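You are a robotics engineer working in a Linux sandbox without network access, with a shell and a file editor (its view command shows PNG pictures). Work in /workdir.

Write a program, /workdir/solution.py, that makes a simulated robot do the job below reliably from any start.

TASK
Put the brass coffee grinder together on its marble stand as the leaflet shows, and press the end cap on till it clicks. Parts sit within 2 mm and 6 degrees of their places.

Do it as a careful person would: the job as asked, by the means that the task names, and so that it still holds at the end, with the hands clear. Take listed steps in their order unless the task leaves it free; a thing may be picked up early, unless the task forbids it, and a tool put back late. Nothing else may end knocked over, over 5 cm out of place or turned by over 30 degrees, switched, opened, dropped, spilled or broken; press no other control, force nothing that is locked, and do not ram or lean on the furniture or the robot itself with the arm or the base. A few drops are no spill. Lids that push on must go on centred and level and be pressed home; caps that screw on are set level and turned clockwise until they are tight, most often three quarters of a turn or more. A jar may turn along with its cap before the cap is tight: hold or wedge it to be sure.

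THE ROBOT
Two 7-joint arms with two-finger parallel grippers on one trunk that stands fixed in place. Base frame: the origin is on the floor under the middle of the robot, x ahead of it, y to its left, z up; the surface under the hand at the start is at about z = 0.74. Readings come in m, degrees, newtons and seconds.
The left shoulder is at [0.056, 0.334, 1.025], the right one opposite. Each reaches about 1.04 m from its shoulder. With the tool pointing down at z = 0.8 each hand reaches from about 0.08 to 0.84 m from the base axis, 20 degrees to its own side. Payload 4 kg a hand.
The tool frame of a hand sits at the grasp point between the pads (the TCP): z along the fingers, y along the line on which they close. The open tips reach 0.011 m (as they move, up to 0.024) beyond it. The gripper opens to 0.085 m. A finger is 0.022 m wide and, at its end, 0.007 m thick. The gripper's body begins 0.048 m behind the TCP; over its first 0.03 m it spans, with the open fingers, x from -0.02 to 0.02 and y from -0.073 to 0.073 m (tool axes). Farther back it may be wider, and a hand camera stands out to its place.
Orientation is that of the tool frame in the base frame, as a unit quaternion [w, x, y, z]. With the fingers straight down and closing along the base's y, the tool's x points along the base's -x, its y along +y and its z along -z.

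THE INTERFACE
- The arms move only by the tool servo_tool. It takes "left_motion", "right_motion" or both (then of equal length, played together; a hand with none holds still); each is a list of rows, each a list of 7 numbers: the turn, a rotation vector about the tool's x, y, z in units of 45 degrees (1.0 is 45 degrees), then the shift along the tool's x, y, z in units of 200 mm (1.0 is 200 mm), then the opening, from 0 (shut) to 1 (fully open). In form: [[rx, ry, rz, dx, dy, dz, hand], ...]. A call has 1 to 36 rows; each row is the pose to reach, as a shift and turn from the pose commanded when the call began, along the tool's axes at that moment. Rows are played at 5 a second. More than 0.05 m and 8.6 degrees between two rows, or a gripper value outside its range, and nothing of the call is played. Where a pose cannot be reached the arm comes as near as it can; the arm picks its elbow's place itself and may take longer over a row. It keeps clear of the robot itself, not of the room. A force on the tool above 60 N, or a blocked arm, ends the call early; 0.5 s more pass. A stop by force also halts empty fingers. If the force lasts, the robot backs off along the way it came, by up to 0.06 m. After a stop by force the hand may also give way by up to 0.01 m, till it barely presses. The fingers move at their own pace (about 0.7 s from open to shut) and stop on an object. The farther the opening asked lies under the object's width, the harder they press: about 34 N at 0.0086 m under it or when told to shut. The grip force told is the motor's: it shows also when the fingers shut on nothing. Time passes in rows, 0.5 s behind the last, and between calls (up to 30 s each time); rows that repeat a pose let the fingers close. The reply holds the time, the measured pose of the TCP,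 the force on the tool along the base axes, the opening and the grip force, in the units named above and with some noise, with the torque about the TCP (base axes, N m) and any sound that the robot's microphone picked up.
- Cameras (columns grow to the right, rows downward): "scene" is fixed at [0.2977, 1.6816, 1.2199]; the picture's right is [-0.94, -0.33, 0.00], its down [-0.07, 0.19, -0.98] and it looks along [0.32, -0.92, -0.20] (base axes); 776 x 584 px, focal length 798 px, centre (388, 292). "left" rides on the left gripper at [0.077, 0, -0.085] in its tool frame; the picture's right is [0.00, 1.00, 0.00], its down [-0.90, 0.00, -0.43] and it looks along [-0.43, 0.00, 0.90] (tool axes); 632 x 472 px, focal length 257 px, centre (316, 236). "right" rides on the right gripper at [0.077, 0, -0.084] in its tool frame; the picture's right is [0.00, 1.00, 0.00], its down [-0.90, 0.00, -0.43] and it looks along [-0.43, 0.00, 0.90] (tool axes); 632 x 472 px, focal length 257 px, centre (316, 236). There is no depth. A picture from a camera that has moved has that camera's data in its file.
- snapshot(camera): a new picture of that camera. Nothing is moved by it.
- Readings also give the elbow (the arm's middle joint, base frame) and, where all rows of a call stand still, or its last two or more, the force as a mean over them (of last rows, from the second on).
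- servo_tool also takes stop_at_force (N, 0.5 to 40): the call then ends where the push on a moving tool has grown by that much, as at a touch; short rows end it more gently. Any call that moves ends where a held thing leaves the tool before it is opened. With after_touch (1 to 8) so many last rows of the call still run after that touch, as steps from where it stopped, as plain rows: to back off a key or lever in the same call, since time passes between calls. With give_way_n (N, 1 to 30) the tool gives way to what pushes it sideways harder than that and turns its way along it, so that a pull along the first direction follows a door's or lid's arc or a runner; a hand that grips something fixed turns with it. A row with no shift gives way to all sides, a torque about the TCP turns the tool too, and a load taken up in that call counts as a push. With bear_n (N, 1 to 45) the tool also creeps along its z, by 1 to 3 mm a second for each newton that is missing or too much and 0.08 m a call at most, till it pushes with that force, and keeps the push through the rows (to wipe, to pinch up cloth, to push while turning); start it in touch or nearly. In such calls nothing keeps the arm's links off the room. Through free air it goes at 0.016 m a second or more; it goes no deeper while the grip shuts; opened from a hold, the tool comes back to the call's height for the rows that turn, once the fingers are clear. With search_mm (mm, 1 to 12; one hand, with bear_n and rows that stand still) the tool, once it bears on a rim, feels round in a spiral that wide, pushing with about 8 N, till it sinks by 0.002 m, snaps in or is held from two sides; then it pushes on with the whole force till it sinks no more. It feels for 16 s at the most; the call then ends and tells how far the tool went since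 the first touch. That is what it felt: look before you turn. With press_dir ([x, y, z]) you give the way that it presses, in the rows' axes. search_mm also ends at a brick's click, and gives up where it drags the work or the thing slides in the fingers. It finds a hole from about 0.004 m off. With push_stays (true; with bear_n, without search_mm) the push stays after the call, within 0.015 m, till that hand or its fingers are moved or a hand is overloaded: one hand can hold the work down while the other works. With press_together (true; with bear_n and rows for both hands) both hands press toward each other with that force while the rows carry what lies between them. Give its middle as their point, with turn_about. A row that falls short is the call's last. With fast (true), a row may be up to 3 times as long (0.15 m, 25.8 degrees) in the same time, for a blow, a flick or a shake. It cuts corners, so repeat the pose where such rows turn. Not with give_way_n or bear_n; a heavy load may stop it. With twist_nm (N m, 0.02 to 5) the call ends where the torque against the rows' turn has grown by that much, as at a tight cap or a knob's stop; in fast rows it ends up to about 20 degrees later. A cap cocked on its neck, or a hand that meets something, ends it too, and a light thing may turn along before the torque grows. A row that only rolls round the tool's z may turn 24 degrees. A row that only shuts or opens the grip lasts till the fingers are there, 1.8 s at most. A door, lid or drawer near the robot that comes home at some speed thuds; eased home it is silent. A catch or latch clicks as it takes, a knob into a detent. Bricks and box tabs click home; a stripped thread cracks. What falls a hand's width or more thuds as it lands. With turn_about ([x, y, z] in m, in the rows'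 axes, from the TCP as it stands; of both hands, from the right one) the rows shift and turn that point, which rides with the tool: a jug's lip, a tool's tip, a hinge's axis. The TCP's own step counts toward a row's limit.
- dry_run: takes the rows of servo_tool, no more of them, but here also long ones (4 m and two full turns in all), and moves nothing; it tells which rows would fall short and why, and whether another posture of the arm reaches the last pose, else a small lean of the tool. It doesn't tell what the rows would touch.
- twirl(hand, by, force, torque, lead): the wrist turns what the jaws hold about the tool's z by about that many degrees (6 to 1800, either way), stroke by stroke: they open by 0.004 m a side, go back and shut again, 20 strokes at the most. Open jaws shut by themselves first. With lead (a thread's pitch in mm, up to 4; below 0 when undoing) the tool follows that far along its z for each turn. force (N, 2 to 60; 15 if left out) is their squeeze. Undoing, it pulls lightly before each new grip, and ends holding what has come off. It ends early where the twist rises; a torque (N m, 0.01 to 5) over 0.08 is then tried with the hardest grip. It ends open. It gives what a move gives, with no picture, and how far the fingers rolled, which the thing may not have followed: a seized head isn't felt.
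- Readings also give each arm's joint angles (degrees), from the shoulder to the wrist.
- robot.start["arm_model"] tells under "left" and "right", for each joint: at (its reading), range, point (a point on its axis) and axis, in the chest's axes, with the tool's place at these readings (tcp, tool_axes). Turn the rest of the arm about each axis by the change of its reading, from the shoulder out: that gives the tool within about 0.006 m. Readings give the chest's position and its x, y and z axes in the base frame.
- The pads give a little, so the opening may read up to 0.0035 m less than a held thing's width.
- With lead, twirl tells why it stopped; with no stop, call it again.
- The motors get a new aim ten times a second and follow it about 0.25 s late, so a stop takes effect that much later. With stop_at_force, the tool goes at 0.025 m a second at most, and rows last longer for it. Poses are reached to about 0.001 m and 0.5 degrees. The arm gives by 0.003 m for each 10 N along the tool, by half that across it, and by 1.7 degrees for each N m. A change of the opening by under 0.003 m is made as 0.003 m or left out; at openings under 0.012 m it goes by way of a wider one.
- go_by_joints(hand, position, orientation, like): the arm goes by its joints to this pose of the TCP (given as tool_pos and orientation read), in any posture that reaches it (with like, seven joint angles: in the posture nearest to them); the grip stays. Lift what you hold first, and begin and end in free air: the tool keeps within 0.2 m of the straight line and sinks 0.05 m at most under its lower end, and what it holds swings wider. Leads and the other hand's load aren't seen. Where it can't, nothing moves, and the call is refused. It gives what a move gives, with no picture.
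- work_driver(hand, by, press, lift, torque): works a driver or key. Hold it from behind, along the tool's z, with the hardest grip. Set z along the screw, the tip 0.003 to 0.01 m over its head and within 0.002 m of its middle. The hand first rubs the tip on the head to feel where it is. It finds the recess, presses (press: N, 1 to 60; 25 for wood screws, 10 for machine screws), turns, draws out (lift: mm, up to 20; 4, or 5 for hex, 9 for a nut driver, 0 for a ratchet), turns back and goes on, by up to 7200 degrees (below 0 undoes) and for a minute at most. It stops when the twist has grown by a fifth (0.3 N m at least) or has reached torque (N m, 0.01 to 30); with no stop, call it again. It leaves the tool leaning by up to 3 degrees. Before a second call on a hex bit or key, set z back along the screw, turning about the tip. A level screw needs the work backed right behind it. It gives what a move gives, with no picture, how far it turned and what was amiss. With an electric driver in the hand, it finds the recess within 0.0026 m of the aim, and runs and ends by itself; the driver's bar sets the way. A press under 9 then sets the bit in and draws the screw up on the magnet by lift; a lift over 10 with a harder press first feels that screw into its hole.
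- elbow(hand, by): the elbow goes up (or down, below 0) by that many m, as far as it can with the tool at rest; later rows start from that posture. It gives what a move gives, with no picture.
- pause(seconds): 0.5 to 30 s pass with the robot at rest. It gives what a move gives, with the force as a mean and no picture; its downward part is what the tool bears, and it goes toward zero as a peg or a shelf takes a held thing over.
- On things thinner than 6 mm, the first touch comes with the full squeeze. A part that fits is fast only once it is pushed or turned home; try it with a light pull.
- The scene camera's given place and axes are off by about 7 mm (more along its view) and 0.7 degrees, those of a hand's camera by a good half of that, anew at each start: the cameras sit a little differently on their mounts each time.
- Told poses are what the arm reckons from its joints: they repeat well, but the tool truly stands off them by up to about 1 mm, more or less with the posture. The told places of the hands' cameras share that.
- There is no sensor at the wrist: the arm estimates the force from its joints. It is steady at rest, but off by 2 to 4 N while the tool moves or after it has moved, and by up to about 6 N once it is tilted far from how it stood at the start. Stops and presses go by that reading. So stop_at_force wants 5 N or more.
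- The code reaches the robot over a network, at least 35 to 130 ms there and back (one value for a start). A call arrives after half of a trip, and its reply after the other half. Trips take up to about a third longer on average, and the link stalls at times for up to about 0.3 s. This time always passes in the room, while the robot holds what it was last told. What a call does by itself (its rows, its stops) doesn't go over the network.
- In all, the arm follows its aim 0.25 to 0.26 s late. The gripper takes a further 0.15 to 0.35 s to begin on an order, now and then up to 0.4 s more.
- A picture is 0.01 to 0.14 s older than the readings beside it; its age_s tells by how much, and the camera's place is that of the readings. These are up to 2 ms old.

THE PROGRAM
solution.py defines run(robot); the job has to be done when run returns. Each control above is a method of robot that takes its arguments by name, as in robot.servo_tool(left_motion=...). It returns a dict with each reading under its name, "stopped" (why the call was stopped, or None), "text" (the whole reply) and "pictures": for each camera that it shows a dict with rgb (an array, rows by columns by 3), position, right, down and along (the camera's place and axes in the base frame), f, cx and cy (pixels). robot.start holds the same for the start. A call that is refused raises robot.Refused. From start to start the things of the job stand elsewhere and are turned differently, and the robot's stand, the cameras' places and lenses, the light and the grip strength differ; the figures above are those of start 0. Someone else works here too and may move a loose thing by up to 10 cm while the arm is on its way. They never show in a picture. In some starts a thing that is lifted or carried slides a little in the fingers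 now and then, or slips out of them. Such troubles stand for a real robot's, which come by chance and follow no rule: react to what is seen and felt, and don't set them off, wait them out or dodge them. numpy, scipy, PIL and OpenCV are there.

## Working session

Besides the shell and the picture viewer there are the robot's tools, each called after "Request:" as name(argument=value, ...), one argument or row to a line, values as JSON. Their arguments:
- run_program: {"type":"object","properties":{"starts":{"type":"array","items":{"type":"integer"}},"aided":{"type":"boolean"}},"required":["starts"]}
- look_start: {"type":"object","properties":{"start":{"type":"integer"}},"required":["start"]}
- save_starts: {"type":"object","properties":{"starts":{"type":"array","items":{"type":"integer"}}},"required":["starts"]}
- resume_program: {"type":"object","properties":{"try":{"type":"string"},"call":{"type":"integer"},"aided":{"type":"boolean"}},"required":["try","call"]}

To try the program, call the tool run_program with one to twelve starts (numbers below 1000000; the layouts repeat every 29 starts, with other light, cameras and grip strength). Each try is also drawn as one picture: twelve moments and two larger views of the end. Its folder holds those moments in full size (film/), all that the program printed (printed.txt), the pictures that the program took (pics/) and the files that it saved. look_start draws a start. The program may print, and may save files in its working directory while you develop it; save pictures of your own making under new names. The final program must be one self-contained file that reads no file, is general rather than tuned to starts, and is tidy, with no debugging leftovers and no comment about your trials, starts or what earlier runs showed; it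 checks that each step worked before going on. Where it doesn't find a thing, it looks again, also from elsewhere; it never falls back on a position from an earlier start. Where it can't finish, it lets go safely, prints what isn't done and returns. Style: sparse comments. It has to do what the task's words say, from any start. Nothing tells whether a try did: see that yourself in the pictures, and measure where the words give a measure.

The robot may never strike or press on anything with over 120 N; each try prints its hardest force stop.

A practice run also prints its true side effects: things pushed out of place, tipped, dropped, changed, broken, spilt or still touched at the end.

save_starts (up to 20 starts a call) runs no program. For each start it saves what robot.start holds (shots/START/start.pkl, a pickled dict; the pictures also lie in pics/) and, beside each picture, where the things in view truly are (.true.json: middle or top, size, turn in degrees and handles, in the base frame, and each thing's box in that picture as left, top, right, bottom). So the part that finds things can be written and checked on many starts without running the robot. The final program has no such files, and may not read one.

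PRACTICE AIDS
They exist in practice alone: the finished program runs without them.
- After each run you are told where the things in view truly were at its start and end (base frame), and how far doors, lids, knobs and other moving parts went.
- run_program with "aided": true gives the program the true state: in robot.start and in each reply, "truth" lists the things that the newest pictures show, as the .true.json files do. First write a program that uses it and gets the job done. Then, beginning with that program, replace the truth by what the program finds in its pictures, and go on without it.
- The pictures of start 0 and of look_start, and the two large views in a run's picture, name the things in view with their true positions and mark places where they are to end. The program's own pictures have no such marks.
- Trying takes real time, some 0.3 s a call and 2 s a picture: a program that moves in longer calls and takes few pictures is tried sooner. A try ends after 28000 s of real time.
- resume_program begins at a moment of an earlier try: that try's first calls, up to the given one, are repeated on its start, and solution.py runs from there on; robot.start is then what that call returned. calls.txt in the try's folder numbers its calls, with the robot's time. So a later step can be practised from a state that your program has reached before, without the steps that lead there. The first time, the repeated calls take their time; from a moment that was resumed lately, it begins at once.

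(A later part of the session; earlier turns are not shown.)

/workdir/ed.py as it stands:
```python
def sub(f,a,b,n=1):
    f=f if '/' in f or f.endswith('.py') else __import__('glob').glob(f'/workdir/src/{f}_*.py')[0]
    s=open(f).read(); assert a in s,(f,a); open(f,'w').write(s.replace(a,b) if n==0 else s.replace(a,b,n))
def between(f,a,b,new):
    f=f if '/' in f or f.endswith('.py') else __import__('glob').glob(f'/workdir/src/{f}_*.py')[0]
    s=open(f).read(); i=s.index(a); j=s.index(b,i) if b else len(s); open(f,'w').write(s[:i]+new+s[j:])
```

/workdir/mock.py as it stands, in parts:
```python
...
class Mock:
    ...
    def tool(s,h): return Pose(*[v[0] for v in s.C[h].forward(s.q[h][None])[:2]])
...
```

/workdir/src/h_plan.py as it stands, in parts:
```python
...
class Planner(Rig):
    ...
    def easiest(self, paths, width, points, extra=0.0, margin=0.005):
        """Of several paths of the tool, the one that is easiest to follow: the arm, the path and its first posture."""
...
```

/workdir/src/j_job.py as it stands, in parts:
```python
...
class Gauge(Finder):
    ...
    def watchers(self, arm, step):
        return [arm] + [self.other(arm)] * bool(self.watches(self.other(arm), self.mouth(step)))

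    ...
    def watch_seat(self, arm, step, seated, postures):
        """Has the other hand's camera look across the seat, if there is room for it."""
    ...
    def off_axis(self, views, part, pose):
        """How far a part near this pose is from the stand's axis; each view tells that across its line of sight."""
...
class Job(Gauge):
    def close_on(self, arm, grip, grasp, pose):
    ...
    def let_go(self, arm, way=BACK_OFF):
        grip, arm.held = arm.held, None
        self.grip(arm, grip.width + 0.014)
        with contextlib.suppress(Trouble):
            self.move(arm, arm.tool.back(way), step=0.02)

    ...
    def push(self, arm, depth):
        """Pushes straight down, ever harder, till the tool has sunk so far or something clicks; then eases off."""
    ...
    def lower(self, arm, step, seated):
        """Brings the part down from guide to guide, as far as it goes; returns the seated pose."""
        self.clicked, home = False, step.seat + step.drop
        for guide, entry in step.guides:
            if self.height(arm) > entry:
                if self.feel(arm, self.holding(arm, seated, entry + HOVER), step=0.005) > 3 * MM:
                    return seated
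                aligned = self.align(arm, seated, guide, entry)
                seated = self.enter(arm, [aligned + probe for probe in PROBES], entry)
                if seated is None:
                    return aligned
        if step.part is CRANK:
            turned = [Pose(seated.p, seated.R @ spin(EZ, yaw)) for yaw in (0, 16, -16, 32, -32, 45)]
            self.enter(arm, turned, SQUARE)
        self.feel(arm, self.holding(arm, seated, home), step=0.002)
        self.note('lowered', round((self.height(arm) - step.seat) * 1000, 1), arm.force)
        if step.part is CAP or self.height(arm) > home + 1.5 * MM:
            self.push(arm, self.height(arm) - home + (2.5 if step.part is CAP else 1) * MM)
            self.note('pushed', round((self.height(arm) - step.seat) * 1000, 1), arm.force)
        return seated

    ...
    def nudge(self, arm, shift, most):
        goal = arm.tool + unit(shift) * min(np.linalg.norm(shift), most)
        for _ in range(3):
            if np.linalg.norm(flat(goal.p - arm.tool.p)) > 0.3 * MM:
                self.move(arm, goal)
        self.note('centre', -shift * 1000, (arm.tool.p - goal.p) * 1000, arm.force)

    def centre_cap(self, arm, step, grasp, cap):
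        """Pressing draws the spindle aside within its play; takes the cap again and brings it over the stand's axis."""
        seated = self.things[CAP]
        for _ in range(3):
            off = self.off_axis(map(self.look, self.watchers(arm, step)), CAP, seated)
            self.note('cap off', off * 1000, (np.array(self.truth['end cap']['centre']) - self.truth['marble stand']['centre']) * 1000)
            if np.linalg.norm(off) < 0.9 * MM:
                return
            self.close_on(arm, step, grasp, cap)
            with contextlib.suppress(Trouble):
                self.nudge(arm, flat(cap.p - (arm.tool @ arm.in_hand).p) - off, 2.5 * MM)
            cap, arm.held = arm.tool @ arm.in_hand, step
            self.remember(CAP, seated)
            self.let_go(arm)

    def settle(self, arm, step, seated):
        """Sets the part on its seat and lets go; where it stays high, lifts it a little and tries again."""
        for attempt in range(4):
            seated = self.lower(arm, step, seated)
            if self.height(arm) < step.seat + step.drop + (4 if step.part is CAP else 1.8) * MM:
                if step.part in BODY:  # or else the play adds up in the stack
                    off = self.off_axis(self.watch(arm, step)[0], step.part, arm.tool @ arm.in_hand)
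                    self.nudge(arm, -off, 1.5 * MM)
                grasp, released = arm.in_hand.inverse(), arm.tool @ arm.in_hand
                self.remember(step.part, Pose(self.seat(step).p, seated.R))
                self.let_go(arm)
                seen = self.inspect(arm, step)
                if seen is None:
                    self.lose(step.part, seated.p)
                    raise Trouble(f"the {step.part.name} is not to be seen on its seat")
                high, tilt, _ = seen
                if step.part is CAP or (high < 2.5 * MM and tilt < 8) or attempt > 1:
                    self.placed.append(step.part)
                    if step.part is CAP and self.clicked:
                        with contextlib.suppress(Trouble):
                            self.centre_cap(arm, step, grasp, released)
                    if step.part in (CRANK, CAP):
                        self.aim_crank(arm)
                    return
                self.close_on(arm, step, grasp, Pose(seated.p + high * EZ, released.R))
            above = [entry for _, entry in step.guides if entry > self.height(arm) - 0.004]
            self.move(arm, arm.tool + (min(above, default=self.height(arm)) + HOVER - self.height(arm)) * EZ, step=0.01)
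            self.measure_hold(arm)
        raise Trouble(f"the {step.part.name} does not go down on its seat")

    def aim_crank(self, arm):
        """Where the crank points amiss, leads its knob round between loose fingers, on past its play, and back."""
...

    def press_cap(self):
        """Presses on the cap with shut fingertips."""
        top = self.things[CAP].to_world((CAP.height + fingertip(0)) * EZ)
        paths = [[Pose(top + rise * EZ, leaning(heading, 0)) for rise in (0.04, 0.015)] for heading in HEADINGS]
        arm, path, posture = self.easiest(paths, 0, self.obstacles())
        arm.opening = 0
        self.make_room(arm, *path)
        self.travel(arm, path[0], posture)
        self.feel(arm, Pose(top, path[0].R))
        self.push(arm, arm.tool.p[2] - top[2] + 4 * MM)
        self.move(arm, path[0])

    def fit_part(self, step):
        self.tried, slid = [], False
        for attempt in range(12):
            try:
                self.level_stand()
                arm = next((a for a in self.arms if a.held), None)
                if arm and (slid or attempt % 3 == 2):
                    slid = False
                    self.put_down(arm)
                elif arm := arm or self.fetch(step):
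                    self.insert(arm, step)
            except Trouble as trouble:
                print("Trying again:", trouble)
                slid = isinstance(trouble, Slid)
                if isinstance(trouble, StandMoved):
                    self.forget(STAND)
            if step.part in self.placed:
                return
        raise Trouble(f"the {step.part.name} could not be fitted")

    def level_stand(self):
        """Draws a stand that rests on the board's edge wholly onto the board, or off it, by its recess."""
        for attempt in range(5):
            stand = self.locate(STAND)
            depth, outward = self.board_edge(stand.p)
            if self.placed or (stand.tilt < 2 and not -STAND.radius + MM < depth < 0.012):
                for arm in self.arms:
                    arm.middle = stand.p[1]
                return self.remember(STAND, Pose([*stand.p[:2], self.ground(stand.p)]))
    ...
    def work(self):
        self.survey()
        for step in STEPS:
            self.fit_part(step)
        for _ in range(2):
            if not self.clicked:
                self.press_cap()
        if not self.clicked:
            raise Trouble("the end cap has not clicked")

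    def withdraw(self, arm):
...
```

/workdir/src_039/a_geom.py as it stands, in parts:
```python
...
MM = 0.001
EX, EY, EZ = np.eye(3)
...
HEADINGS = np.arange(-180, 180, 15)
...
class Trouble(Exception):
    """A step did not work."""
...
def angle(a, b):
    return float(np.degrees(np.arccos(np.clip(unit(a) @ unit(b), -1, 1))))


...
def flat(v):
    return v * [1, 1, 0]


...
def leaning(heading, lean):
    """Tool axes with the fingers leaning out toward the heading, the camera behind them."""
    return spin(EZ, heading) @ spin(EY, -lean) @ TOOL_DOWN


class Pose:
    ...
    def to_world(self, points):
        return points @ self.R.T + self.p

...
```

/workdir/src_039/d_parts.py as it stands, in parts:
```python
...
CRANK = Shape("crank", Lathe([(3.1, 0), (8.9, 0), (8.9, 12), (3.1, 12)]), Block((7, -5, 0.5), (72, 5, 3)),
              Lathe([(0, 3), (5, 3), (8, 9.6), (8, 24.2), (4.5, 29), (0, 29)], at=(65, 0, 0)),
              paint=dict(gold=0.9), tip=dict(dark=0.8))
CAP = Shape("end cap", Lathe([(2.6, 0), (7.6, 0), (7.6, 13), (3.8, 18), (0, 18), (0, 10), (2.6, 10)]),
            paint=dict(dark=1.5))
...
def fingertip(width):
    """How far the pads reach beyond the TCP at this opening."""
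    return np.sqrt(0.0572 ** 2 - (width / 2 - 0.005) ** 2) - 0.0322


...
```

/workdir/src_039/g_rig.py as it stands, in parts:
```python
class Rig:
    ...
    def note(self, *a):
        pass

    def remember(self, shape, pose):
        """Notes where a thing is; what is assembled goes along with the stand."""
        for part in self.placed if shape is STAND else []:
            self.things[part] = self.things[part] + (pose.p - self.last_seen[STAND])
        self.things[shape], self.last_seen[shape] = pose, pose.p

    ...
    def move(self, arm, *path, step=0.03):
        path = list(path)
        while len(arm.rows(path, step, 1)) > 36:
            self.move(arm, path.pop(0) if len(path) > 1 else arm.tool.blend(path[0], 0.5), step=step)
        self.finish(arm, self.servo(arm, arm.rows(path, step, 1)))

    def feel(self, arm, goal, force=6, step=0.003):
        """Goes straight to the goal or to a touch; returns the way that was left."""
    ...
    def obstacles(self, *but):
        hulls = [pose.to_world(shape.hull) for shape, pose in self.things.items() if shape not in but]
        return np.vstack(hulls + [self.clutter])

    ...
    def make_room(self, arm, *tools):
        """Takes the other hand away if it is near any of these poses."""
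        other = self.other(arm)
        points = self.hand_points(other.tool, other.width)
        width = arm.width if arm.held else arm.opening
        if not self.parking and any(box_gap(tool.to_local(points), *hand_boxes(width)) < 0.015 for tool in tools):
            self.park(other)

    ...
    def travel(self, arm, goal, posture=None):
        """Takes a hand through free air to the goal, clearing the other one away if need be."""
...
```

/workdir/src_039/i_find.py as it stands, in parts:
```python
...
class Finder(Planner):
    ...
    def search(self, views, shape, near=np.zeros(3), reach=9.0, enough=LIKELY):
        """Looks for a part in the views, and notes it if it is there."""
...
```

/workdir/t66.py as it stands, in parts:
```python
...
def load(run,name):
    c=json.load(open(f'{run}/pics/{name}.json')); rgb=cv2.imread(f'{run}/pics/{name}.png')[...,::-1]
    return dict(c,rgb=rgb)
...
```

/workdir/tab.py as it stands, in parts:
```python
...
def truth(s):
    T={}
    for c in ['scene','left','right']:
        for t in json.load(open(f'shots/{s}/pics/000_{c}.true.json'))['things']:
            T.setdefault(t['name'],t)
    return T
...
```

```bash
cd /workdir && export OMP_NUM_THREADS=1 && python t68.py '041_*'; python summ.py '041_*'; grep -E "centre|TRUE|drag" runs/041_start4063/notes.txt | cut -c1-150
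```

```text
grinder cup     12 seen [-0.04  0.11] 0.59 tool resid [-0.1  -0.05] 0.34 placed [ 0.17 -0.33] 0.41 end [ 0.17 -0.25] 0.76 corr -0.06 n>=2 0
black bearing   12 seen [ 0.14 -0.13] 0.76 tool resid [0.02 0.12] 0.54 placed [0.17 0.  ] 0.41 end [ 0.25 -0.08] 0.41 corr -0.1 n>=2 0
burr ring       12 seen [-0.06 -0.18] 0.92 tool resid [-0.08 -0.02] 0.55 placed [0.33 0.25] 0.76 end [ 0.   -0.17] 0.58 corr 0.5 n>=2 0
grinder barrel  12 seen [ 0.13 -0.03] 1.14 tool resid [-0.01 -0.05] 0.58 placed [ 0.25 -0.08] 0.71 end [ 0.33 -0.08] 0.76 corr 0.31 n>=2 1
copper bearing  12 seen [-0.   -0.62] 1.3 tool resid [0.01 0.08] 0.35 placed [ 0.42 -0.08] 0.71 end [ 0.5  -0.33] 1.0 corr -0.05 n>=2 1
domed lid       12 seen [ 0.33 -0.39] 1.21 tool resid [-0.03 -0.31] 0.65 placed [ 0.17 -0.25] 0.76 end [ 0.5  -0.25] 0.96 corr 0.53 n>=2 1
red collar      12 seen [0. 0.] 0.0 tool resid [0. 0.] 0.0 placed [ 0.25 -0.08] 0.71 end [ 0.5  -0.33] 1.0 corr  n>=2 1
end cap         12 seen [0. 0.] 0.0 tool resid [0. 0.] 0.0 placed [ 1.   -0.33] 1.53 end [ 0.67 -0.17] 1.15 corr  n>=2 1
start4054 |cup L30 a2>1 |blac L45 a3>2 |spin L60 a3>9 P16/31.1N >-1 |burr L45 a2>1 |barr R60 a2>0 |copp L30 !slip L0 a4>2 |lid R0 a5>0 |red L30 a3>1 |cran L30 !slip L0 a2>2 yaw-90 yaw-90 |end R0 e1 e2 e3 e4 e5 a3>0 P9/21.4N >-2 yaw-91
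start4055 |cup drag L15 a2>1 |blac R30 a2>3 |spin R60 a2>8 P14/30.7N >-0 |burr L45 a3>0 |barr R75 e1 e2 a3>1 |copp L30 a4>3 |lid R0 a4>-0 |red L30 a2>1 |cran L30 a3>0 yaw-90 yaw-90 |end R0 a2>1 P6/15.4N >-0 yaw-90
start4056 |cup L30 a3>11 P11/13.4N >-0 |blac R30 a2>2 |spin R60 a3>9 P15/24.7N >-2 yaw-86 |burr L45 a2>1 |barr R75 !slip R90 a2>1 |copp L30 a6>2 |lid R15 a4>-0 |red L30 a3>1 |cran L30 a3>1 yaw-86 yaw-86 aim yaw-88 aim yaw-89 |end R30 a3>1 P12/24.1N >-3 yaw-89 !neither hand can get there
start4057 |cup R60 a2>1 |blac R30 a2>2 |spin R60 a2>8 P22/N >0 |burr L45 a3>1 |barr R60 a2>1 |copp L0 a4>1 |lid R15 a4>-0 |red L30 a3>1 |cran L30 a2>1 yaw-91 yaw-91 |end R15 a2>1 P6/11.4N >-1 yaw-90
start4058 |cup L30 a2>1 |blac R0 a3>3 |spin L60 a2>8 P17/34.6N >-0 |burr L45 a2>0 |barr R90 R60 e1 e2 e3 a2>2 |copp L30 a4>3 |lid R0 a6>1 |red L30 a2>1 |cran L30 a2>0 yaw-90 yaw-90 |end R0 a3>1 P8/N >-0 yaw-90
start4059 |cup L30 a2>1 |blac R30 a2>3 |spin R60 a2>10 P19/N >-1 |burr L45 a2>1 |barr R60 a3>3 P13/27.6N >-1 |copp L30 a6>1 |lid L0 a4>1 |red L0 a2>-0 |cran L15 a3>1 yaw-88 yaw-88 |end R15 a3>1 P5/12.9N >-0 yaw-89
start4060 |cup drag L30 a2>0 |blac R0 a3>2 |spin L60 a3>8 P13/28.2N >-0 |burr L45 a2>2 |barr L60 a2>1 |copp L30 a4>2 |lid L0 a4>0 |red L0 a3>1 |cran L0 a2>0 yaw-90 yaw-90 |end R0 a3>0 P8/N >-3 yaw-90
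start4061 |cup L30 a2>1 |blac R30 R30 a2>2 |spin R60 a3>9 P13/38.1N >-0 |burr L45 !ref a2>1 |barr L60 a2>1 |copp L30 a5>4 P3/4.9N >1 |lid R0 a4>0 |red L30 a2>1 |cran L15 a2>0 yaw-91 yaw-91 |end R0 a3>1 P3/12.3N >-0 yaw-90
start4062 |cup L30 a3>2 |blac R45 a2>3 |spin R60 e1 a3>10 P20/33.8N >-1 |burr L45 a3>2 |barr R45 e1 e2 e3 e4 e5 a3>3 P12/16.7N >-7 |copp L30 a4>2 |lid R30 e1 e2 e3 e4 e5 e6 |red L30 a2>2 P9/20.9N >-1 |cran L30 !ref a3>1 yaw-90 yaw-90 |end R30 a2>2 P6/13.4N >1 yaw-90
start4063 |cup drag L30 !slip L30 a2>2 |blac R0 a3>3 |spin L60 a2>9 P14/N >-1 yaw-95 |burr L45 a2>1 |barr R60 a2>1 |copp L30 !slip L0 a4>2 |lid R0 a5>-0 |red L30 a2>1 |cran L0 a2>-0 yaw-95 yaw-95 aim yaw-91 |end R0 a3>1 P9/21.6N >-2 yaw-91 P10/24.2N
start4064 |cup L30 a2>1 |blac R0 a2>1 |spin L60 a2>9 P16/30.2N >-1 |burr L45 a3>0 |barr R90 a2>1 |copp L30 !grasp L30 L15 a6>2 |lid R0 a4>-0 |red L30 a3>0 |cran L30 !slip *R90 handover a3>0 yaw-89 yaw-89 |end R0 a2>2 P10/22.7N >-1 yaw-90
start4065 |cup L30 a3>1 |blac R0 a2>2 |spin L60 a2>8 P15/33.6N >0 |burr L45 a2>-0 |barr R60 a2>1 |copp L30 a5>3 |lid R15 a5>-0 |red L30 a3>0 |cran L45 !ref a2>1 yaw-90 yaw-90 |end R15 a3>1 P6/14.7N >-1 yaw-90
[16 42s] drag [502.6  38.  750.6] 9.851693931957982 -0.01688718405773776 [np.float64(0.03188718405773775), np.float64(0.050112815942262245)]
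[21 85s] dragged 0.005717322564490067 [-10.8   0.5   5.2]
[22 86s] dragged 0.0032157871529831187 [-12.6   1.1   9.8]
[23 87s] dragged 0.0032395131289745453 [-15.4   1.4  14.7]
[24 88s] dragged 0.0031472780690952403 [-17.4   0.8  19.8]
[84 162s] centre [-0.2  0.6  0. ] [-0.3  0.6 -0.2] [-0.3  0.3 -0.9]
[89 166s] TRUE grinder cup [0. 0.] z 0 tilt 0 yaw 45.0
[132 209s] centre [-0.5 -0.3  0. ] [ 0.2  0.1 -0.2] [-0.2 -1.   0.7]
[137 212s] TRUE black bearing [0. 0.] z 0 tilt 0 yaw 180.0
[205 276s] TRUE burr spindle [0. 0.] z 0 tilt 0 yaw -95.0
[240 319s] centre [-0.1  0.1  0. ] [-0.1  0.1  0. ] [-0.8 -0.5  0.5]
[245 322s] TRUE burr ring [0. 0.] z -0 tilt 0 yaw -132.0
[290 368s] centre [ 0.1 -0.6  0. ] [ 0.7  0.2 -0.8] [-0.9 -0.6  1.2]
[295 371s] TRUE grinder barrel [ 1. -1.] z -0 tilt 0 yaw -45.0
[363 434s] centre [ 1.5 -0.2  0. ] [-0.6  0.   0.6] [-0.7 -0.1 -0.9]
[368 437s] TRUE copper bearing [0. 0.] z 0 tilt 0 yaw -61.0
[426 482s] centre [1.  0.3 0. ] [ 0.5 -0.1  0.2] [-0.1  0.1  0.7]
[431 485s] TRUE domed lid [0. 1.] z 0 tilt 0 yaw -129.0
[469 522s] TRUE red collar [0. 0.] z 0 tilt 0 yaw 96.0
[506 561s] TRUE grinder crank [ -2. -33.] z -6 tilt 5 yaw -95.0
[508 561s] TRUE grinder crank [ -2. -33.] z -6 tilt 5 yaw -95.0
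[520 577s] TRUE grinder crank [  1. -34.] z -7 tilt 5 yaw -91.0
[583 626s] TRUE end cap [ 2. -2.] z 1 tilt 1 yaw -156.0
[585 626s] TRUE grinder crank [  1. -35.] z -8 tilt 7 yaw -91.0
```

```bash
cd /workdir && cat src/h_plan.py; grep -n "def leaning" -A5 src/a_geom.py; grep -n "HEADINGS =" src/*.py; sed -n '/===== end cap/,$p' runs/041_start4063/notes.txt | tail -32 | cut -c1-150
```

```text
# Planning

LEANS = (0, 15, 30, 45, 60, 75, 90, 105, 120, 135, 150, 165, 180, -15, -30, -45, -60, -75, -90, -120, -150)
RESTING_TILTS = (0, 15, 30, 45, 90, 180)
BACK_OFF, SHOVE = 0.065, 0.055
ALOFT = Pose([0.52, 0, 1.1])


def pad_places(grip, lean):
    """Places (ahead of the axis, up it) for the tips' middle, with the worth and the depth of each grip."""
    low, high = grip.band
    ups = np.arange(low - 0.008, high + 0.0081, max(0.5 * MM, (high - low) / 16))
    places = np.array(list(itertools.product(np.arange(-14, 14.1, 1) * MM, ups)))
    R = leaning(0, lean)[[0, 2]]
    touch = np.stack([0 * places[:, :1] + np.zeros(16), np.linspace(low, high, 16) + 0 * places[:, :1]], -1)
    across, along = np.moveaxis((touch - places[:, None]) @ R[:, [0, 2]], -1, 0)
    margin = np.minimum(0.011 - np.abs(across), np.minimum(-along, 0.035 + along))
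    worth = np.minimum(1, np.clip(margin / 0.004, 0, 1).mean(1) * (high - low) / min(high - low, 0.018))
    worth += 0.2 * ramp(margin.max(1), 0, 0.009) - 0.5 * np.abs(places[:, 1] - low) - np.abs(across.mean(1))
    order = np.argsort(-worth)[:(margin.max(1) > 1.2 * MM).sum()]
    return places[order], worth[order], places[order, 1] - 0.011 * abs(np.sin(np.radians(lean)))


class Planner(Rig):
    """Chooses grasps, and the poses in which a held part is put down."""

    def grasps(self, grip, pose, to_seat):
        """Tool poses in the part's frame that keep the hand off the surface, with costs and keys to their kind."""
        centres, halves = hand_boxes(grip.width)
        halves[4:] += 3 * MM
        corners = (centres[:, None] + halves[:, None] * CORNERS).reshape(-1, 3) - fingertip(grip.width) * EZ
        stack_top = self.seat(grip).p[2] + grip.band[0] + 3 * MM if to_seat and self.over_stand(pose.p) else 0
        out = []
        for lean in LEANS:
            places, worth, lowest = pad_places(grip, lean)
            if to_seat:
                places, worth, lowest = (values[lowest >= grip.lowest] for values in (places, worth, lowest))
            for heading in HEADINGS:
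                R = leaning(heading, lean)
                if (pose.R @ R)[2, 2] > -0.2:
                    continue
                tips = grip.at + places[:, :1] * toward(heading) + places[:, 1:] * EZ
                hand = corners @ (pose.R @ R).T
                hand = pose.to_world(tips)[:, None] + hand[hand[:, 2] < hand[:, 2].min() + 0.013]
                over_arm = grip.part is CRANK and abs(R[0, 1]) > 0.3
                room = (hand[..., 2] - np.maximum(stack_top, self.floor(hand))).min(1)
                free = np.flatnonzero((room > -0.2 * MM) & (lowest > (4.5 * MM if over_arm else -1)))
                if len(free):
                    k = free[0]
                    cost = 3 * (1.2 - worth[k]) + (abs(lean - grip.lean) / 45 + (lean < 0) if to_seat else 0)
                    key = lean, tuple(places[k].round(4)), heading % grip.period if grip.period else 0
                    out.append((cost, Pose(tips[k] - fingertip(grip.width) * R[:, 2], R), key))
        return out

    def surroundings(self, part, pose):
        """Points on the other things, without those of the surface that the part rests on."""
        points = self.obstacles(part)
        return points[points[:, 2] > pose.to_world(part.hull)[:, 2].min() + 2.5 * MM]

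    def can_take(self, grip, pose, grasp, points):
        tool, own = pose @ grasp, grasp.to_local(grip.part.hull)
        centres, halves = hand_boxes(grip.width)
        if box_gap(own, centres[4:], halves[4:]) < 3 * MM or box_gap(own, centres[:4], halves[:4]) < -0.6 * MM:
            return False
        if self.gap(tool, grip.width, points) < 2.5 * MM:
            return False
        points = np.vstack([points, pose.to_world(grip.part.hull)])
        return all(self.gap(tool.back(back), grip.wide, points) > 2.5 * MM + back / 8
                   for back in np.linspace(0, BACK_OFF, 4))

    def choose_grasp(self, grip, pose, destination):
        """The best hand, grasp and posture for which destination(arm, grip, part in hand) finds a way."""
        grasps = self.grasps(grip, pose, destination == self.seating)
        if not grasps:
            return None
        tools, options = [pose @ grasp for _, grasp, _ in grasps], []
        for arm in self.arms:
            postures, strain = arm.solve(tools)
            for earlier in [R for hand, R in self.tried if hand is arm]:
                strain += [np.trace(earlier.T @ tool.R) > 2.7 for tool in tools]
            options += [(strain[k] + grasps[k][0], k, arm, postures[k]) for k in np.flatnonzero(np.isfinite(strain))]
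        points, takeable, ways, best, least = self.surroundings(grip.part, pose), {}, {}, None, np.inf
        for cost, k, arm, posture in sorted(options, key=lambda option: option[0]):
            if cost + 0.2 > least:
                break
            _, grasp, key = grasps[k]
            if k not in takeable:
                takeable[k] = self.can_take(grip, pose, grasp, points)
            if not takeable[k]:
                continue
            if (arm, key) not in ways:
                ways[arm, key] = destination(arm, grip, grasp.inverse())
            way = ways[arm, key]
            if way and cost + way[0] < least:
                near = tools[k].back(BACK_OFF)
                postures = arm.chain.follow(posture, [near, tools[k] + 0.04 * EZ])
                if postures:
                    best, least = (arm, grip, grasp, near, postures[0]), cost + way[0]
        return best

    def plan_grasp(self, step, pose):
        """A grasp that will do for the seat; else one to hand the part over with, or to lay it elsewhere."""
        plan = self.choose_grasp(step, pose, self.seating)
        if plan is None:
            passing = functools.partial(self.passing, step, self.takeovers(step))
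            plan = self.choose_grasp(SPARE_GRIPS.get(step.part, step), pose, passing)
        if plan is None:
            plan = self.choose_grasp(step, pose, functools.partial(self.resting, self.free_spots(step, pose.p)[:24:8]))
        return plan

    def easiest(self, paths, width, points, extra=0.0, margin=0.005):
        """Of several paths of the tool, the one that is easiest to follow: the arm, the path and its first posture."""
        options = []
        for arm in self.arms if paths else []:
            postures, costs = arm.solve([path[0] for path in paths])
            options += [option for option in zip(costs + extra, [arm] * len(paths), paths, postures)
                        if np.isfinite(option[0])]
        for _, arm, path, posture in sorted(options, key=lambda option: option[0]):
            sweep = [a.blend(b, t) for a, b in zip(path, path[1:]) for t in (0, 0.33, 0.67, 1)]
            if all(self.gap(tool, width, points) > margin for tool in sweep) and arm.chain.follow(posture, path):
                return arm, path, posture
        raise Trouble("neither hand can get there")

    def shoving(self, part, pose):
        """A way for shut fingers to push a part to where it has more room."""
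        hull, middle = pose.to_world(part.hull), pose.to_world(part.middle)
        points, paths, costs = self.surroundings(part, pose), [], []
        tree, low, board = cKDTree(points), hull[:, 2].min() + 2 * MM, TABLE + BOARD.height + 2 * MM
        levels = [low] + [board] * int(low + 3 * MM < board < hull[:, 2].max() - 2 * MM)
        for heading in HEADINGS:
            way = toward(heading)
            end = middle + SHOVE * way
            room = [tree.query(hull[::3] + length * way)[0].min() for length in np.linspace(0, SHOVE, 6)]
            if min(room) < min(room[0] - 1.5 * MM, 4 * MM) or self.table_room(end) < 0.06:
                continue
            for across, lean, level in itertools.product(range(0, 360, 45), (0, 25, 50), levels):
                R = leaning(heading + across, lean)
                tool = Pose(np.r_[middle[:2], level + 0.011 * abs(R[2, 0])] - fingertip(0) * R[:, 2], R)
                back = next((back for back in np.arange(0.012, 0.1, 0.003)
                             if box_gap((tool - back * way).to_local(hull[::3]), *hand_boxes(0)) > 4 * MM), 0.1)
                first, last = tool - back * way, tool + (SHOVE + 4 * MM - back) * way
                paths.append([first.back(BACK_OFF), first, last, last.back(BACK_OFF)])
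                awkward = 2 * (across % 90 > 0) + (level > low)
                costs.append(awkward - 100 * min(room[-1], 0.04) + 10 * abs(end[0] - 0.58))
        return self.easiest(paths, 0, points, np.array(costs), 1.5 * MM)

    def seat(self, step):
        return self.things[STAND] + step.seat * EZ

    def clear_height(self, step):
        """How far over its seat a part's foot is clear of all that stands on the stand."""
        top = TIP[1] * MM if SPINDLE in self.placed else step.guides[0][1]
        return top + 0.012 - step.seat

    def lowering(self, arm, grip, in_hand, parts, rise, points, extra=0.0):
        """Of the part's poses, the easiest that the hand can come down to and leave: cost, pose, postures."""
        tools = [part @ in_hand.inverse() for part in parts]
        postures, costs = arm.solve([tool + rise * EZ for tool in tools])
        costs = costs + extra + arm.solve(tools)[1] / 2
        for k in np.argsort(costs)[:np.isfinite(costs).sum()]:
            tool, loose = tools[k], grip.width + 0.014
            left = np.vstack([points, parts[k].to_world(grip.part.hull)])
            if (all(self.gap(tool + h * EZ, grip.width, points) > -0.4 * MM for h in np.linspace(0, rise, 7))
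                    and self.gap(tool, loose, points) > 2 * MM
                    and all(self.gap(tool.back(b), loose, left) > 2 * MM for b in (0.02, 0.04, BACK_OFF))):
                path = arm.chain.follow(postures[k], [tool + rise / 2 * EZ, tool, tool.back(BACK_OFF)])
                if path:
                    return costs[k], parts[k], [postures[k]] + path
        return None

    def seating(self, arm, step, in_hand):
        """A way to bring the held part down on its seat. The crank is to point to the right."""
        seat = self.seat(step) + step.drop * EZ
        if step.period:
            yaws = -90 + np.arange(0, 360, step.period)
        else:
            yaws = HEADINGS - bearing(np.cross(EZ, in_hand.R[1]))
        parts = [Pose(seat.p, spin(EZ, yaw)) for yaw in yaws]
        return self.lowering(arm, step, in_hand, parts, self.clear_height(step) + 0.012, self.obstacles(step.part))

    def takeovers(self, step):
        """The grasps of a part in the air that would do for its seat, with cost and hand, the best first."""
        ways, out = {}, []
        for (cost, grasp, key), arm in itertools.product(self.grasps(step, ALOFT, True), self.arms):
            if (arm, key) not in ways:
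                ways[arm, key] = self.seating(arm, step, grasp.inverse())
            if ways[arm, key]:
                out.append((cost + ways[arm, key][0], arm, grasp))
        return sorted(out, key=lambda option: option[0])

    def passing(self, step, takeovers, giver, grip, in_hand):
        """A way to hand the part over: cost, the taker's grasp, the part's pose and both postures."""
        held, taker = in_hand.inverse(), self.other(giver)
        points = np.vstack([self.hand_points(ALOFT @ held, width) for width in (grip.width, grip.wide)])
        options = ((cost, grasp) for cost, arm, grasp in takeovers if arm is taker
                   and angle(grasp.axis, held.axis) > 105 and self.can_take(step, ALOFT, grasp, points))
        for cost, grasp in itertools.islice(options, 6):
            level = swing(grasp.axis - held.axis, giver.side * EY)
            parts = [Pose(ALOFT.p - R @ step.part.middle, R) for R in spin(EY, HEADINGS) @ level]
            (giving, strain), (taking, more) = giver.solve([part @ held for part in parts]), taker.solve(
                [part @ grasp.back(2 * BACK_OFF) for part in parts])
            for k in np.argsort(strain + more)[:np.isfinite(strain + more).sum()]:
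                if (taker.chain.follow(taking[k], [parts[k] @ grasp])
                        and giver.chain.follow(giving[k], [parts[k] @ held.back(2 * BACK_OFF)])):
                    return (cost + strain[k] + more[k]) / 4, grasp, parts[k], giving[k], taking[k]
        return None

    def free_spots(self, grip, near):
        """Level places with room for the hand, the nearest first."""
        spots = np.array([[x, y, 0] for x in np.arange(0.44, 0.76, 0.02) for y in np.arange(-0.44, 0.45, 0.02)])
        spots[:, 2] = self.ground(spots)
        reach = grip.part.reach + 0.015
        level = np.all([self.floor(spots + reach * toward(h)) == spots[:, 2] for h in range(0, 360, 45)], 0)
        points = self.obstacles(grip.part, BOARD)[::5, :2]
        room = np.array([np.linalg.norm(points - spot[:2], axis=1).min() for spot in spots])
        cost = np.linalg.norm(flat(spots - near), axis=1) + 6 * np.maximum(0, 0.11 - room) + abs(spots[:, 0] - 0.58)
        usable = level & (room > reach + 0.01) & (self.table_room(spots) > reach + 0.04)
        return spots[usable][np.argsort(cost[usable])]

    def resting(self, spots, arm, grip, in_hand):
        """A way to put the held part down on a free spot, as nearly upright as the hand allows."""
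        closing, points = unit(flat(in_hand.R[1])), self.obstacles(grip.part)
        for k, tilt in enumerate((94,) if grip.part is SPINDLE else RESTING_TILTS):
            for spot in spots:
                parts = []
                for R in spin(closing, [tilt, -tilt] if tilt % 180 else [tilt]):
                    rise = (0.5 * MM - (grip.part.hull @ R[2]).min()) * EZ
                    if (R @ in_hand.R.T)[2, 2] < -0.15:
                        parts += [Pose(spot + rise - flat(S @ grip.part.middle), S) for S in spin(EZ, HEADINGS) @ R]
                way = parts and self.lowering(arm, grip, in_hand, parts, 0.04, points, 1.8 * k)
                if way:
                    return way
        return None
81:def leaning(heading, lean):
82-    """Tool axes with the fingers leaning out toward the heading, the camera behind them."""
83-    return spin(EZ, heading) @ spin(EY, -lean) @ TOOL_DOWN
84-
85-
86-class Pose:
src/a_geom.py:19:HEADINGS = np.arange(-180, 180, 15)
[554 606s] align spindle [0.4 0.3 3.9] 0.8
[556 609s] entered 0 -5.0 [-0.2 -0.  -0.2]
[558 610s] lowered 1.1 [-0.4 -0.3  3.2]
[560 611s]    push [-0.2  0.7 -0.1] [-0.4 -0.8  5.6]
[562 613s]    push [ 0.   0.2 -0.2] [ 0.  -0.4  8.2]
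[564 614s]    push [ 0.4  0.3 -0.2] [-0.3 -0.6 10.6]
[566 615s]    push [ 0.4  0.  -0.4] [ 0.5 -0.9 13. ]
[568 616s]    push [-0.3  0.  -0.3] [ 1.6 -0.5 14.5]
[570 618s]    push [ 0.2 -0.1 -0.4] [ 0.9 -0.5 17.3]
[572 619s]    push [ 0.2  0.3 -0.6] [ 0.5 -0.7 20.1]
[574 620s]    push [ 0.5  0.1 -0.9] [ 0.6 -1.  21.9]
[576 621s]    push [ 0.4  0.3 -3.7] [ 0.6 -0.9 21.6]
[578 623s]    eased [ 0.1  0.5 -3.4] [-0.6 -0.8  3. ]
[578 623s] pushed -2.3 [-0.6 -0.8  3. ]
[583 626s]   inspect 2 0.58 [ 0.1 -0.9 -2.6] 0.7 -14.9
[583 626s] TRUE end cap [ 2. -2.] z 1 tilt 1 yaw -156.0
[585 626s]   inspect 2 0.55 [-0.5 -0.8 -0.5] 6.0 -90.4
[585 626s] TRUE grinder crank [  1. -35.] z -8 tilt 7 yaw -91.0
[592 635s]    push [ 0.1  0.1 -0.2] [ 0.2 -0.2  5.5]
[594 636s]    push [ 0.3  0.4 -0.3] [-0.5 -0.4  8. ]
[596 637s]    push [-0.1 -0.3 -0.5] [-0.4 -0.1 10.4]
[598 638s]    push [ 0.1  0.5 -0.3] [-0.6 -0.6 13. ]
[600 640s]    push [ 0.1  0.1 -0.4] [-0.6 -0.1 15.8]
[602 641s]    push [ 0.   0.7 -0.5] [-0.9 -0.4 17.7]
[604 642s]    push [ 0.   0.4 -0.6] [-0.3  0.2 19.5]
[606 643s]    push [ 0.2  0.7 -0.7] [-0.6  0.7 21.8]
[608 644s]    push [ 0.4 -0.2 -1.7] [-1.5  0.8 23.5]
[610 646s]   reply servo_tool None [("right joints allow a turn about the tool's z of", [90.0, -290.0]), ('heard', 'snap')]
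[610 646s]    push [ 0.5  0.5 -3. ] [-0.6  1.  24.2]
[612 648s]    eased [ 0.7  0.8 -1.2] [-0.4 -0.2  4.1]
[614 649s] park left
[615 652s] park right
```

```bash
cd /workdir && sed -n 1,101p src/f_arm.py; sed -n '/===== lid/,/===== red/p' runs/041_start4062/notes.txt | cut -c1-150 | grep -vE "watch|mouth" | tail -40
```

```text
# The arms

class Chain:
    """An arm's kinematics, for many postures at once."""

    def __init__(self, start, name):
        model, chest = start["arm_model"][name], Pose(start["chest position"], np.transpose(start["chest axes"]))
        self.zero, self.limits = np.array(model["at"]), np.array(model["range"])
        self.points, self.axes = chest.to_world(np.array(model["point"])), unit(np.array(model["axis"])) @ chest.R.T
        self.tool = chest @ Pose(model["tcp"], np.transpose(model["tool_axes"]))
        self.shoulder = self.points[1]

    def forward(self, q):
        """Tool places and axes, and each joint's point and axis."""
        R, shift, points, axes = np.tile(np.eye(3), (len(q), 1, 1)), 0, [], []
        for point, axis, change in zip(self.points, self.axes, (q - self.zero).T):
            points.append(R @ point + shift)
            axes.append(R @ axis)
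            R = R @ spin(axis, change)
            shift = points[-1] - R @ point
        return R @ self.tool.p + shift, R @ self.tool.R, np.stack(points, 1), np.stack(axes, 1)

    def refine(self, p, R, q, rounds=25):
        """Postures near q that reach the poses with the third joint kept, and whether they do."""
        q, free = np.array(q, float), [0, 1, 3, 4, 5, 6]
        misses, active = np.ones(len(q)), np.arange(len(q))
        for _ in range(rounds):
            at, axes_at, points, axes = self.forward(q[active])
            error = np.c_[p[active] - at, 0.3 * rotvec(R[active] @ axes_at.transpose(0, 2, 1))]
            misses[active] = np.linalg.norm(error, axis=1)
            go_on = misses[active] > 0.3 * MM
            J = np.concatenate([np.cross(axes, at[:, None] - points), 0.3 * axes], 2)[go_on][:, free]
            active = active[go_on]
            if not len(active):
                break
            step = np.linalg.solve(J @ J.transpose(0, 2, 1) + 2e-4 * np.eye(6), J @ error[go_on, :, None])[..., 0]
            q[np.ix_(active, free)] += np.degrees(step / np.maximum(1, np.abs(step).max(1, keepdims=True) / 0.6))
        return q, misses < MM

    def strain(self, q):
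        """A cost that grows near joint limits and singular postures."""
        room = np.minimum(q - self.limits[:, 0], self.limits[:, 1] - q)
        room[:, 5] = np.minimum(room[:, 5], np.abs(q[:, 5]) - 3)
        room[:, 3] -= 6
        return np.where(room.min(1) > 5, (np.maximum(0, 30 - room) ** 2).sum(1) / 400, np.inf)

    def solve(self, poses, side, now):
        """For each pose the easiest posture to get to from now, and its cost."""
        swivels = np.array([-25, -55, 5])
        p = np.repeat([pose.p for pose in poses], len(swivels), 0)
        R = np.repeat([pose.R for pose in poses], len(swivels), 0)
        out = p - 0.31 * R[:, :, 2] - self.shoulder
        radial = side * np.degrees(np.arctan2(out[:, 1], out[:, 0]))
        heading = side * np.degrees(np.arctan2(-R[:, 0, 1], R[:, 1, 1]))
        q = np.tile([0.0, 35, 0, 80, 0, 60, 0], (len(p), 1))
        q[:, 2] = np.tile(swivels, len(poses))
        q[:, 0], q[:, 6] = -radial - 0.5 * q[:, 2], wrap(180 + radial - heading)
        q, reached = self.refine(p, R, q)
        flipped = wrap(q[:, 5]) < 0
        q[flipped, 4:] = q[flipped, 4:] * [1, -1, 1] + [180, 0, 180]
        if flipped.any():
            q[flipped], reached[flipped] = self.refine(p[flipped], R[flipped], q[flipped], 8)
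        q = wrap(q)
        cost = self.strain(q) + np.abs(q[:, 2] - swivels[0]) / 80 + np.abs(q - now).max(1) / 150
        cost += np.maximum(0, np.abs(q[:, 4]) - 70) / 60 + (q[:, 6] > 60)
        cost = np.where(reached & (q[:, 1] > -30), cost, np.inf).reshape(len(poses), -1)
        best = cost.argmin(1) + len(swivels) * np.arange(len(poses))
        return q[best], cost.min(1)

    def follow(self, q, poses):
        """The postures that carry on from q through the poses, or None."""
        path = [q]
        for pose in poses:
            q, reached = self.refine(pose.p[None], pose.R[None], path[-1][None])
            if not reached[0] or np.isinf(self.strain(q)[0]) or np.abs(q[0] - path[-1]).max() > 70:
                return None
            path.append(q[0])
        return path[1:]


class Arm:
    def __init__(self, start, name):
        self.name, self.side = name, 1 if name == "left" else -1
        self.chain, self.mount = Chain(start, name), MOUNT
        self.opening, self.middle = FULL_OPEN, 0.0
        self.held, self.in_hand = None, None
        self.read(start)

    def read(self, reply):
        w, x, y, z = reply[self.name + "_orientation"]
        self.tool = Pose(reply[self.name + "_tool_pos"], Rotation.from_quat([x, y, z, w]).as_matrix())
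        self.q = np.array(reply[self.name + "_joint angles"], float)
        self.width = reply[self.name + "_grip_width"]
        self.force = np.array(reply[self.name + "_contact_force"], float)

    def solve(self, poses):
        """Postures and costs; reaching over to the other arm's side of the work costs more."""
        postures, costs = self.chain.solve(poses, self.side, self.q)
        back = np.array([pose.to_world(np.array([0.04, 0, -0.2]))[1] for pose in poses])
        return postures, costs + np.maximum(0, 0.03 - self.side * (back - self.middle)) / 0.06

[423 438s] ===== lid
[423 438s] POSE lid tilt 0 true 0 [-0.2  1.5  0.5]
[423 438s] plan lid right True 30 [ -1.  61. -25.  60.  -7.  72. -70.]
[426 443s] confirm lid 1.12 [ 0.2  0.5 -0. ] 0
[431 450s] hold 0.62 [-0.   0.1 -0.6] [ 0.2  0.2 -0. ]
[437 461s] hold 0.58 [-0.5  0.1  0.2] [-0.  -1.4  0.1]
[445 465s]   held 0.57 [ 0.1 -0.7  0.4]
[445 465s] align spindle [-0.9 -3.2  6.3] 0.6
[447 468s]   moved [0.2 0.  0.1]
[449 468s]   held 0.57 [-0.   0.2 -0.1]
[449 468s] align spindle [ 0.  -0.2  4.1] 0.3
[451 471s] entered 0 -3.6 [0.4 0.3 0.3]
[455 473s]   held 0.5 [ 0.  -1.2  0.5]
[455 473s] align copper bearing [-0.4  0.   6.3] 0.5
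[459 477s]   moved [-0.  -0.1 -0.6]
[461 477s]   held 0.5 [-0.  -0.2 -0. ]
[461 477s] align copper bearing [-0.1  0.3  3. ] 0.4
[463 480s] entered 0 -1.6 [-0.1  0.7  0.2]
[469 484s] entered 1 -1.4 [-0.   0.2  0.4]
[475 488s] entered 2 -1.9 [ 0.1 -0.1 -0.1]
[481 492s] entered 3 -1.9 [-0.6 -0.1 -0.1]
[487 496s] entered 4 -1.3 [-0.   0.2  0.5]
[493 500s] entered 5 -1.9 [ 0.2  0.  -0.1]
[499 505s] entered 6 -1.8 [ 0.6 -0.1  0. ]
[507 509s] centre [ 1.7 -3.1  0. ] [ 0.2 -0.2  1.1] [-1.2 -1.9  0.3]
[512 512s]   inspect 2 0.57 [ 0.6 -0.2 -0.1] 0.2 -29.9
[512 512s] TRUE domed lid [ 2. -1.] z 0 tilt 0 yaw 38.0
[512 512s] ===== red collar
```

```bash
cd /workdir && export OMP_NUM_THREADS=1 && python - <<'P'
from ed import *
between('j','    def centre_cap(self, arm, step, grasp, cap):','    def settle(self, arm, step, seated):','')
sub('j','''                    if step.part is CAP and self.clicked:
                        with contextlib.suppress(Trouble):
                            self.centre_cap(arm, step, grasp, released)
                    if step.part in (CRANK, CAP):
                        self.aim_crank(arm)
                    return
''','''                    if step.part is CRANK:
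                        self.aim_crank(arm)
                    elif step.part is CAP:
                        self.finish_top(arm, step, grasp, released)
                    return
''')
between('j','    def press_cap(self):','    def fit_part(self, step):','''    def press_cap(self):
        """Presses on the cap with shut fingertips till it clicks; a leaning hand uses the tips' lower end."""
        top = self.things[CAP].to_world(CAP.height * EZ)
        stances = list(itertools.product(HEADINGS, (0, 15, 30, 40)))
        tools = [Pose(top, leaning(heading, lean)) @ Pose([-0.008 * (lean > 0), 0, -fingertip(0)])
                 for heading, lean in stances]
        paths = [[tool + 0.035 * EZ, tool + 0.015 * EZ] for tool in tools]
        for _ in range(2):
            if self.clicked:
                return
            arm, path, posture = self.easiest(paths, 0, self.obstacles(), np.array(stances)[:, 1] / 20)
            arm.opening, goal = 0, path[1] - 0.015 * EZ
            self.note('press', arm.name, round(angle(goal.axis, -EZ)))
            self.make_room(arm, *path)
            self.travel(arm, path[0], posture)
            self.feel(arm, goal)
            self.push(arm, arm.tool.p[2] - goal.p[2] + 4 * MM)
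            self.move(arm, path[0])

    def finish_top(self, arm, step, grasp, cap):
        """Sees to the crank and the click, then undoes what that has drawn the spindle aside within its play."""
        near, posture, seated = arm.tool, arm.q, self.things[CAP]
        self.aim_crank(arm)
        self.press_cap()
        if np.abs(arm.q - posture).max() > 1 or len(self.watchers(arm, step)) < 2:
            self.watch_seat(arm, step, cap, [posture] * 4)
            arm.opening = step.width + 0.014
            self.travel(arm, near, posture)
        for _ in range(3 * self.clicked):
            off = self.off_axis(map(self.look, self.watchers(arm, step)), CAP, seated)
            self.note('cap off', len(self.watchers(arm, step)), off * 1000, (np.array(self.truth['end cap']['centre']) - self.truth['marble stand']['centre']) * 1000)
            if np.linalg.norm(off) < 0.9 * MM:
                return
            self.close_on(arm, step, grasp, cap)
            with contextlib.suppress(Trouble):
                self.nudge(arm, flat(cap.p - (arm.tool @ arm.in_hand).p) - off, 2.5 * MM)
            cap, arm.held = arm.tool @ arm.in_hand, step
            self.remember(CAP, seated)
            self.let_go(arm)

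''')
sub('j','''        for _ in range(2):
            if not self.clicked:
                self.press_cap()
        if not self.clicked:
            raise Trouble("the end cap has not clicked")
''','''        self.press_cap()
        if not self.clicked:
            raise Trouble("the end cap has not clicked")
''')
P
sed -n 86,122p src/a_geom.py; cat stress.txt; python - <<'P'
import glob,json,re
seen={}
for f in glob.glob('/workdir/shots/*/pics/*scene*.true.json')+glob.glob('/workdir/shots/*/*scene*.true.json'):
    s=int(re.search(r'shots/(\d+)',f)[1]); t=json.load(open(f)); t=t if isinstance(t,list) else t['things']
    for x in t:
        if x['name']=='marble stand': seen.setdefault(s%29,set()).add(tuple(x['centre']))
for k in sorted(seen): print(k,4060+ (k-4060)%29,seen[k])
P
```

```text
class Pose:
    def __init__(self, p=(0, 0, 0), R=np.eye(3)):
        self.p, self.R = np.array(p, float), np.array(R, float)

    def __matmul__(self, other):
        return Pose(self.to_world(other.p), self.R @ other.R)

    def __add__(self, shift):
        return Pose(self.p + shift, self.R)

    def __sub__(self, shift):
        return Pose(self.p - shift, self.R)

    def back(self, way):
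        return self - way * self.axis

    def inverse(self):
        return Pose(-self.p @ self.R, self.R.T)

    def to_world(self, points):
        return points @ self.R.T + self.p

    def to_local(self, points):
        return (points - self.p) @ self.R

    def blend(self, other, t):
        return Pose(self.p + t * (other.p - self.p), self.R @ turn(t * rotvec(self.R.T @ other.R)))

    @property
    def axis(self):
        return self.R[:, 2]

    @property
    def tilt(self):
        return angle(self.axis, EZ)


{(0.563, 0.083): {'cup': (3, 0, 0), 'spindle': (0, 0, 0), 'burr': (4, 90, 0), 'lid': (2, 90, 0)}, (0.531, 0.165): {'mids': ['black', 'barrel', 'lid'], 'skew': -12},
 (0.541, 0.161): {'mids': ['copper', 'crank'], 'end': (72, 60, 40)}, (0.665, 0.26): {'mids': ['spindle', 'end'], 'skew': -18, 'burr': (0, 0, 0)},
 (0.532, 0.252): {'barrel': (0, 0, 0), 'lid': (0, 0, 0), 'red': (0, 0, 0), 'skew': 12}, (0.553, 0.2): {'black': (0, 0, 0), 'copper': (0, 0, 0), 'end': (0, 0, 0), 'crank': (0,0,0)}}
0 4060 {(0.488, -0.061, 0.763)}
1 4061 {(0.539, -0.189, 0.767)}
2 4062 {(0.623, 0.133, 0.767)}
3 4063 {(0.499, 0.038, 0.764)}
4 4064 {(0.602, -0.004, 0.767)}
5 4065 {(0.607, 0.047, 0.767)}
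6 4066 {(0.509, 0.046, 0.765)}
7 4067 {(0.535, 0.079, 0.767)}
8 4068 {(0.582, -0.111, 0.767)}
9 4069 {(0.487, -0.016, 0.764)}
10 4070 {(0.535, 0.053, 0.767)}
11 4071 {(0.511, 0.086, 0.766)}
12 4072 {(0.549, 0.03, 0.767)}
13 4073 {(0.675, -0.075, 0.767)}
14 4074 {(0.496, 0.012, 0.764)}
15 4075 {(0.527, -0.052, 0.767)}
16 4076 {(0.623, 0.041, 0.767)}
17 4077 {(0.54, -0.025, 0.763)}
18 4078 {(0.572, -0.106, 0.767)}
19 4079 {(0.484, -0.105, 0.763)}
20 4080 {(0.572, -0.058, 0.767)}
21 4081 {(0.631, 0.031, 0.767)}
22 4082 {(0.499, 0.129, 0.764)}
23 4083 {(0.56, -0.018, 0.767)}
24 4084 {(0.541, 0.049, 0.763)}
25 4085 {(0.681, -0.022, 0.767)}
26 4086 {(0.606, 0.057, 0.767)}
27 4087 {(0.547, -0.022, 0.767)}
28 4088 {(0.625, 0.075, 0.767)}
```

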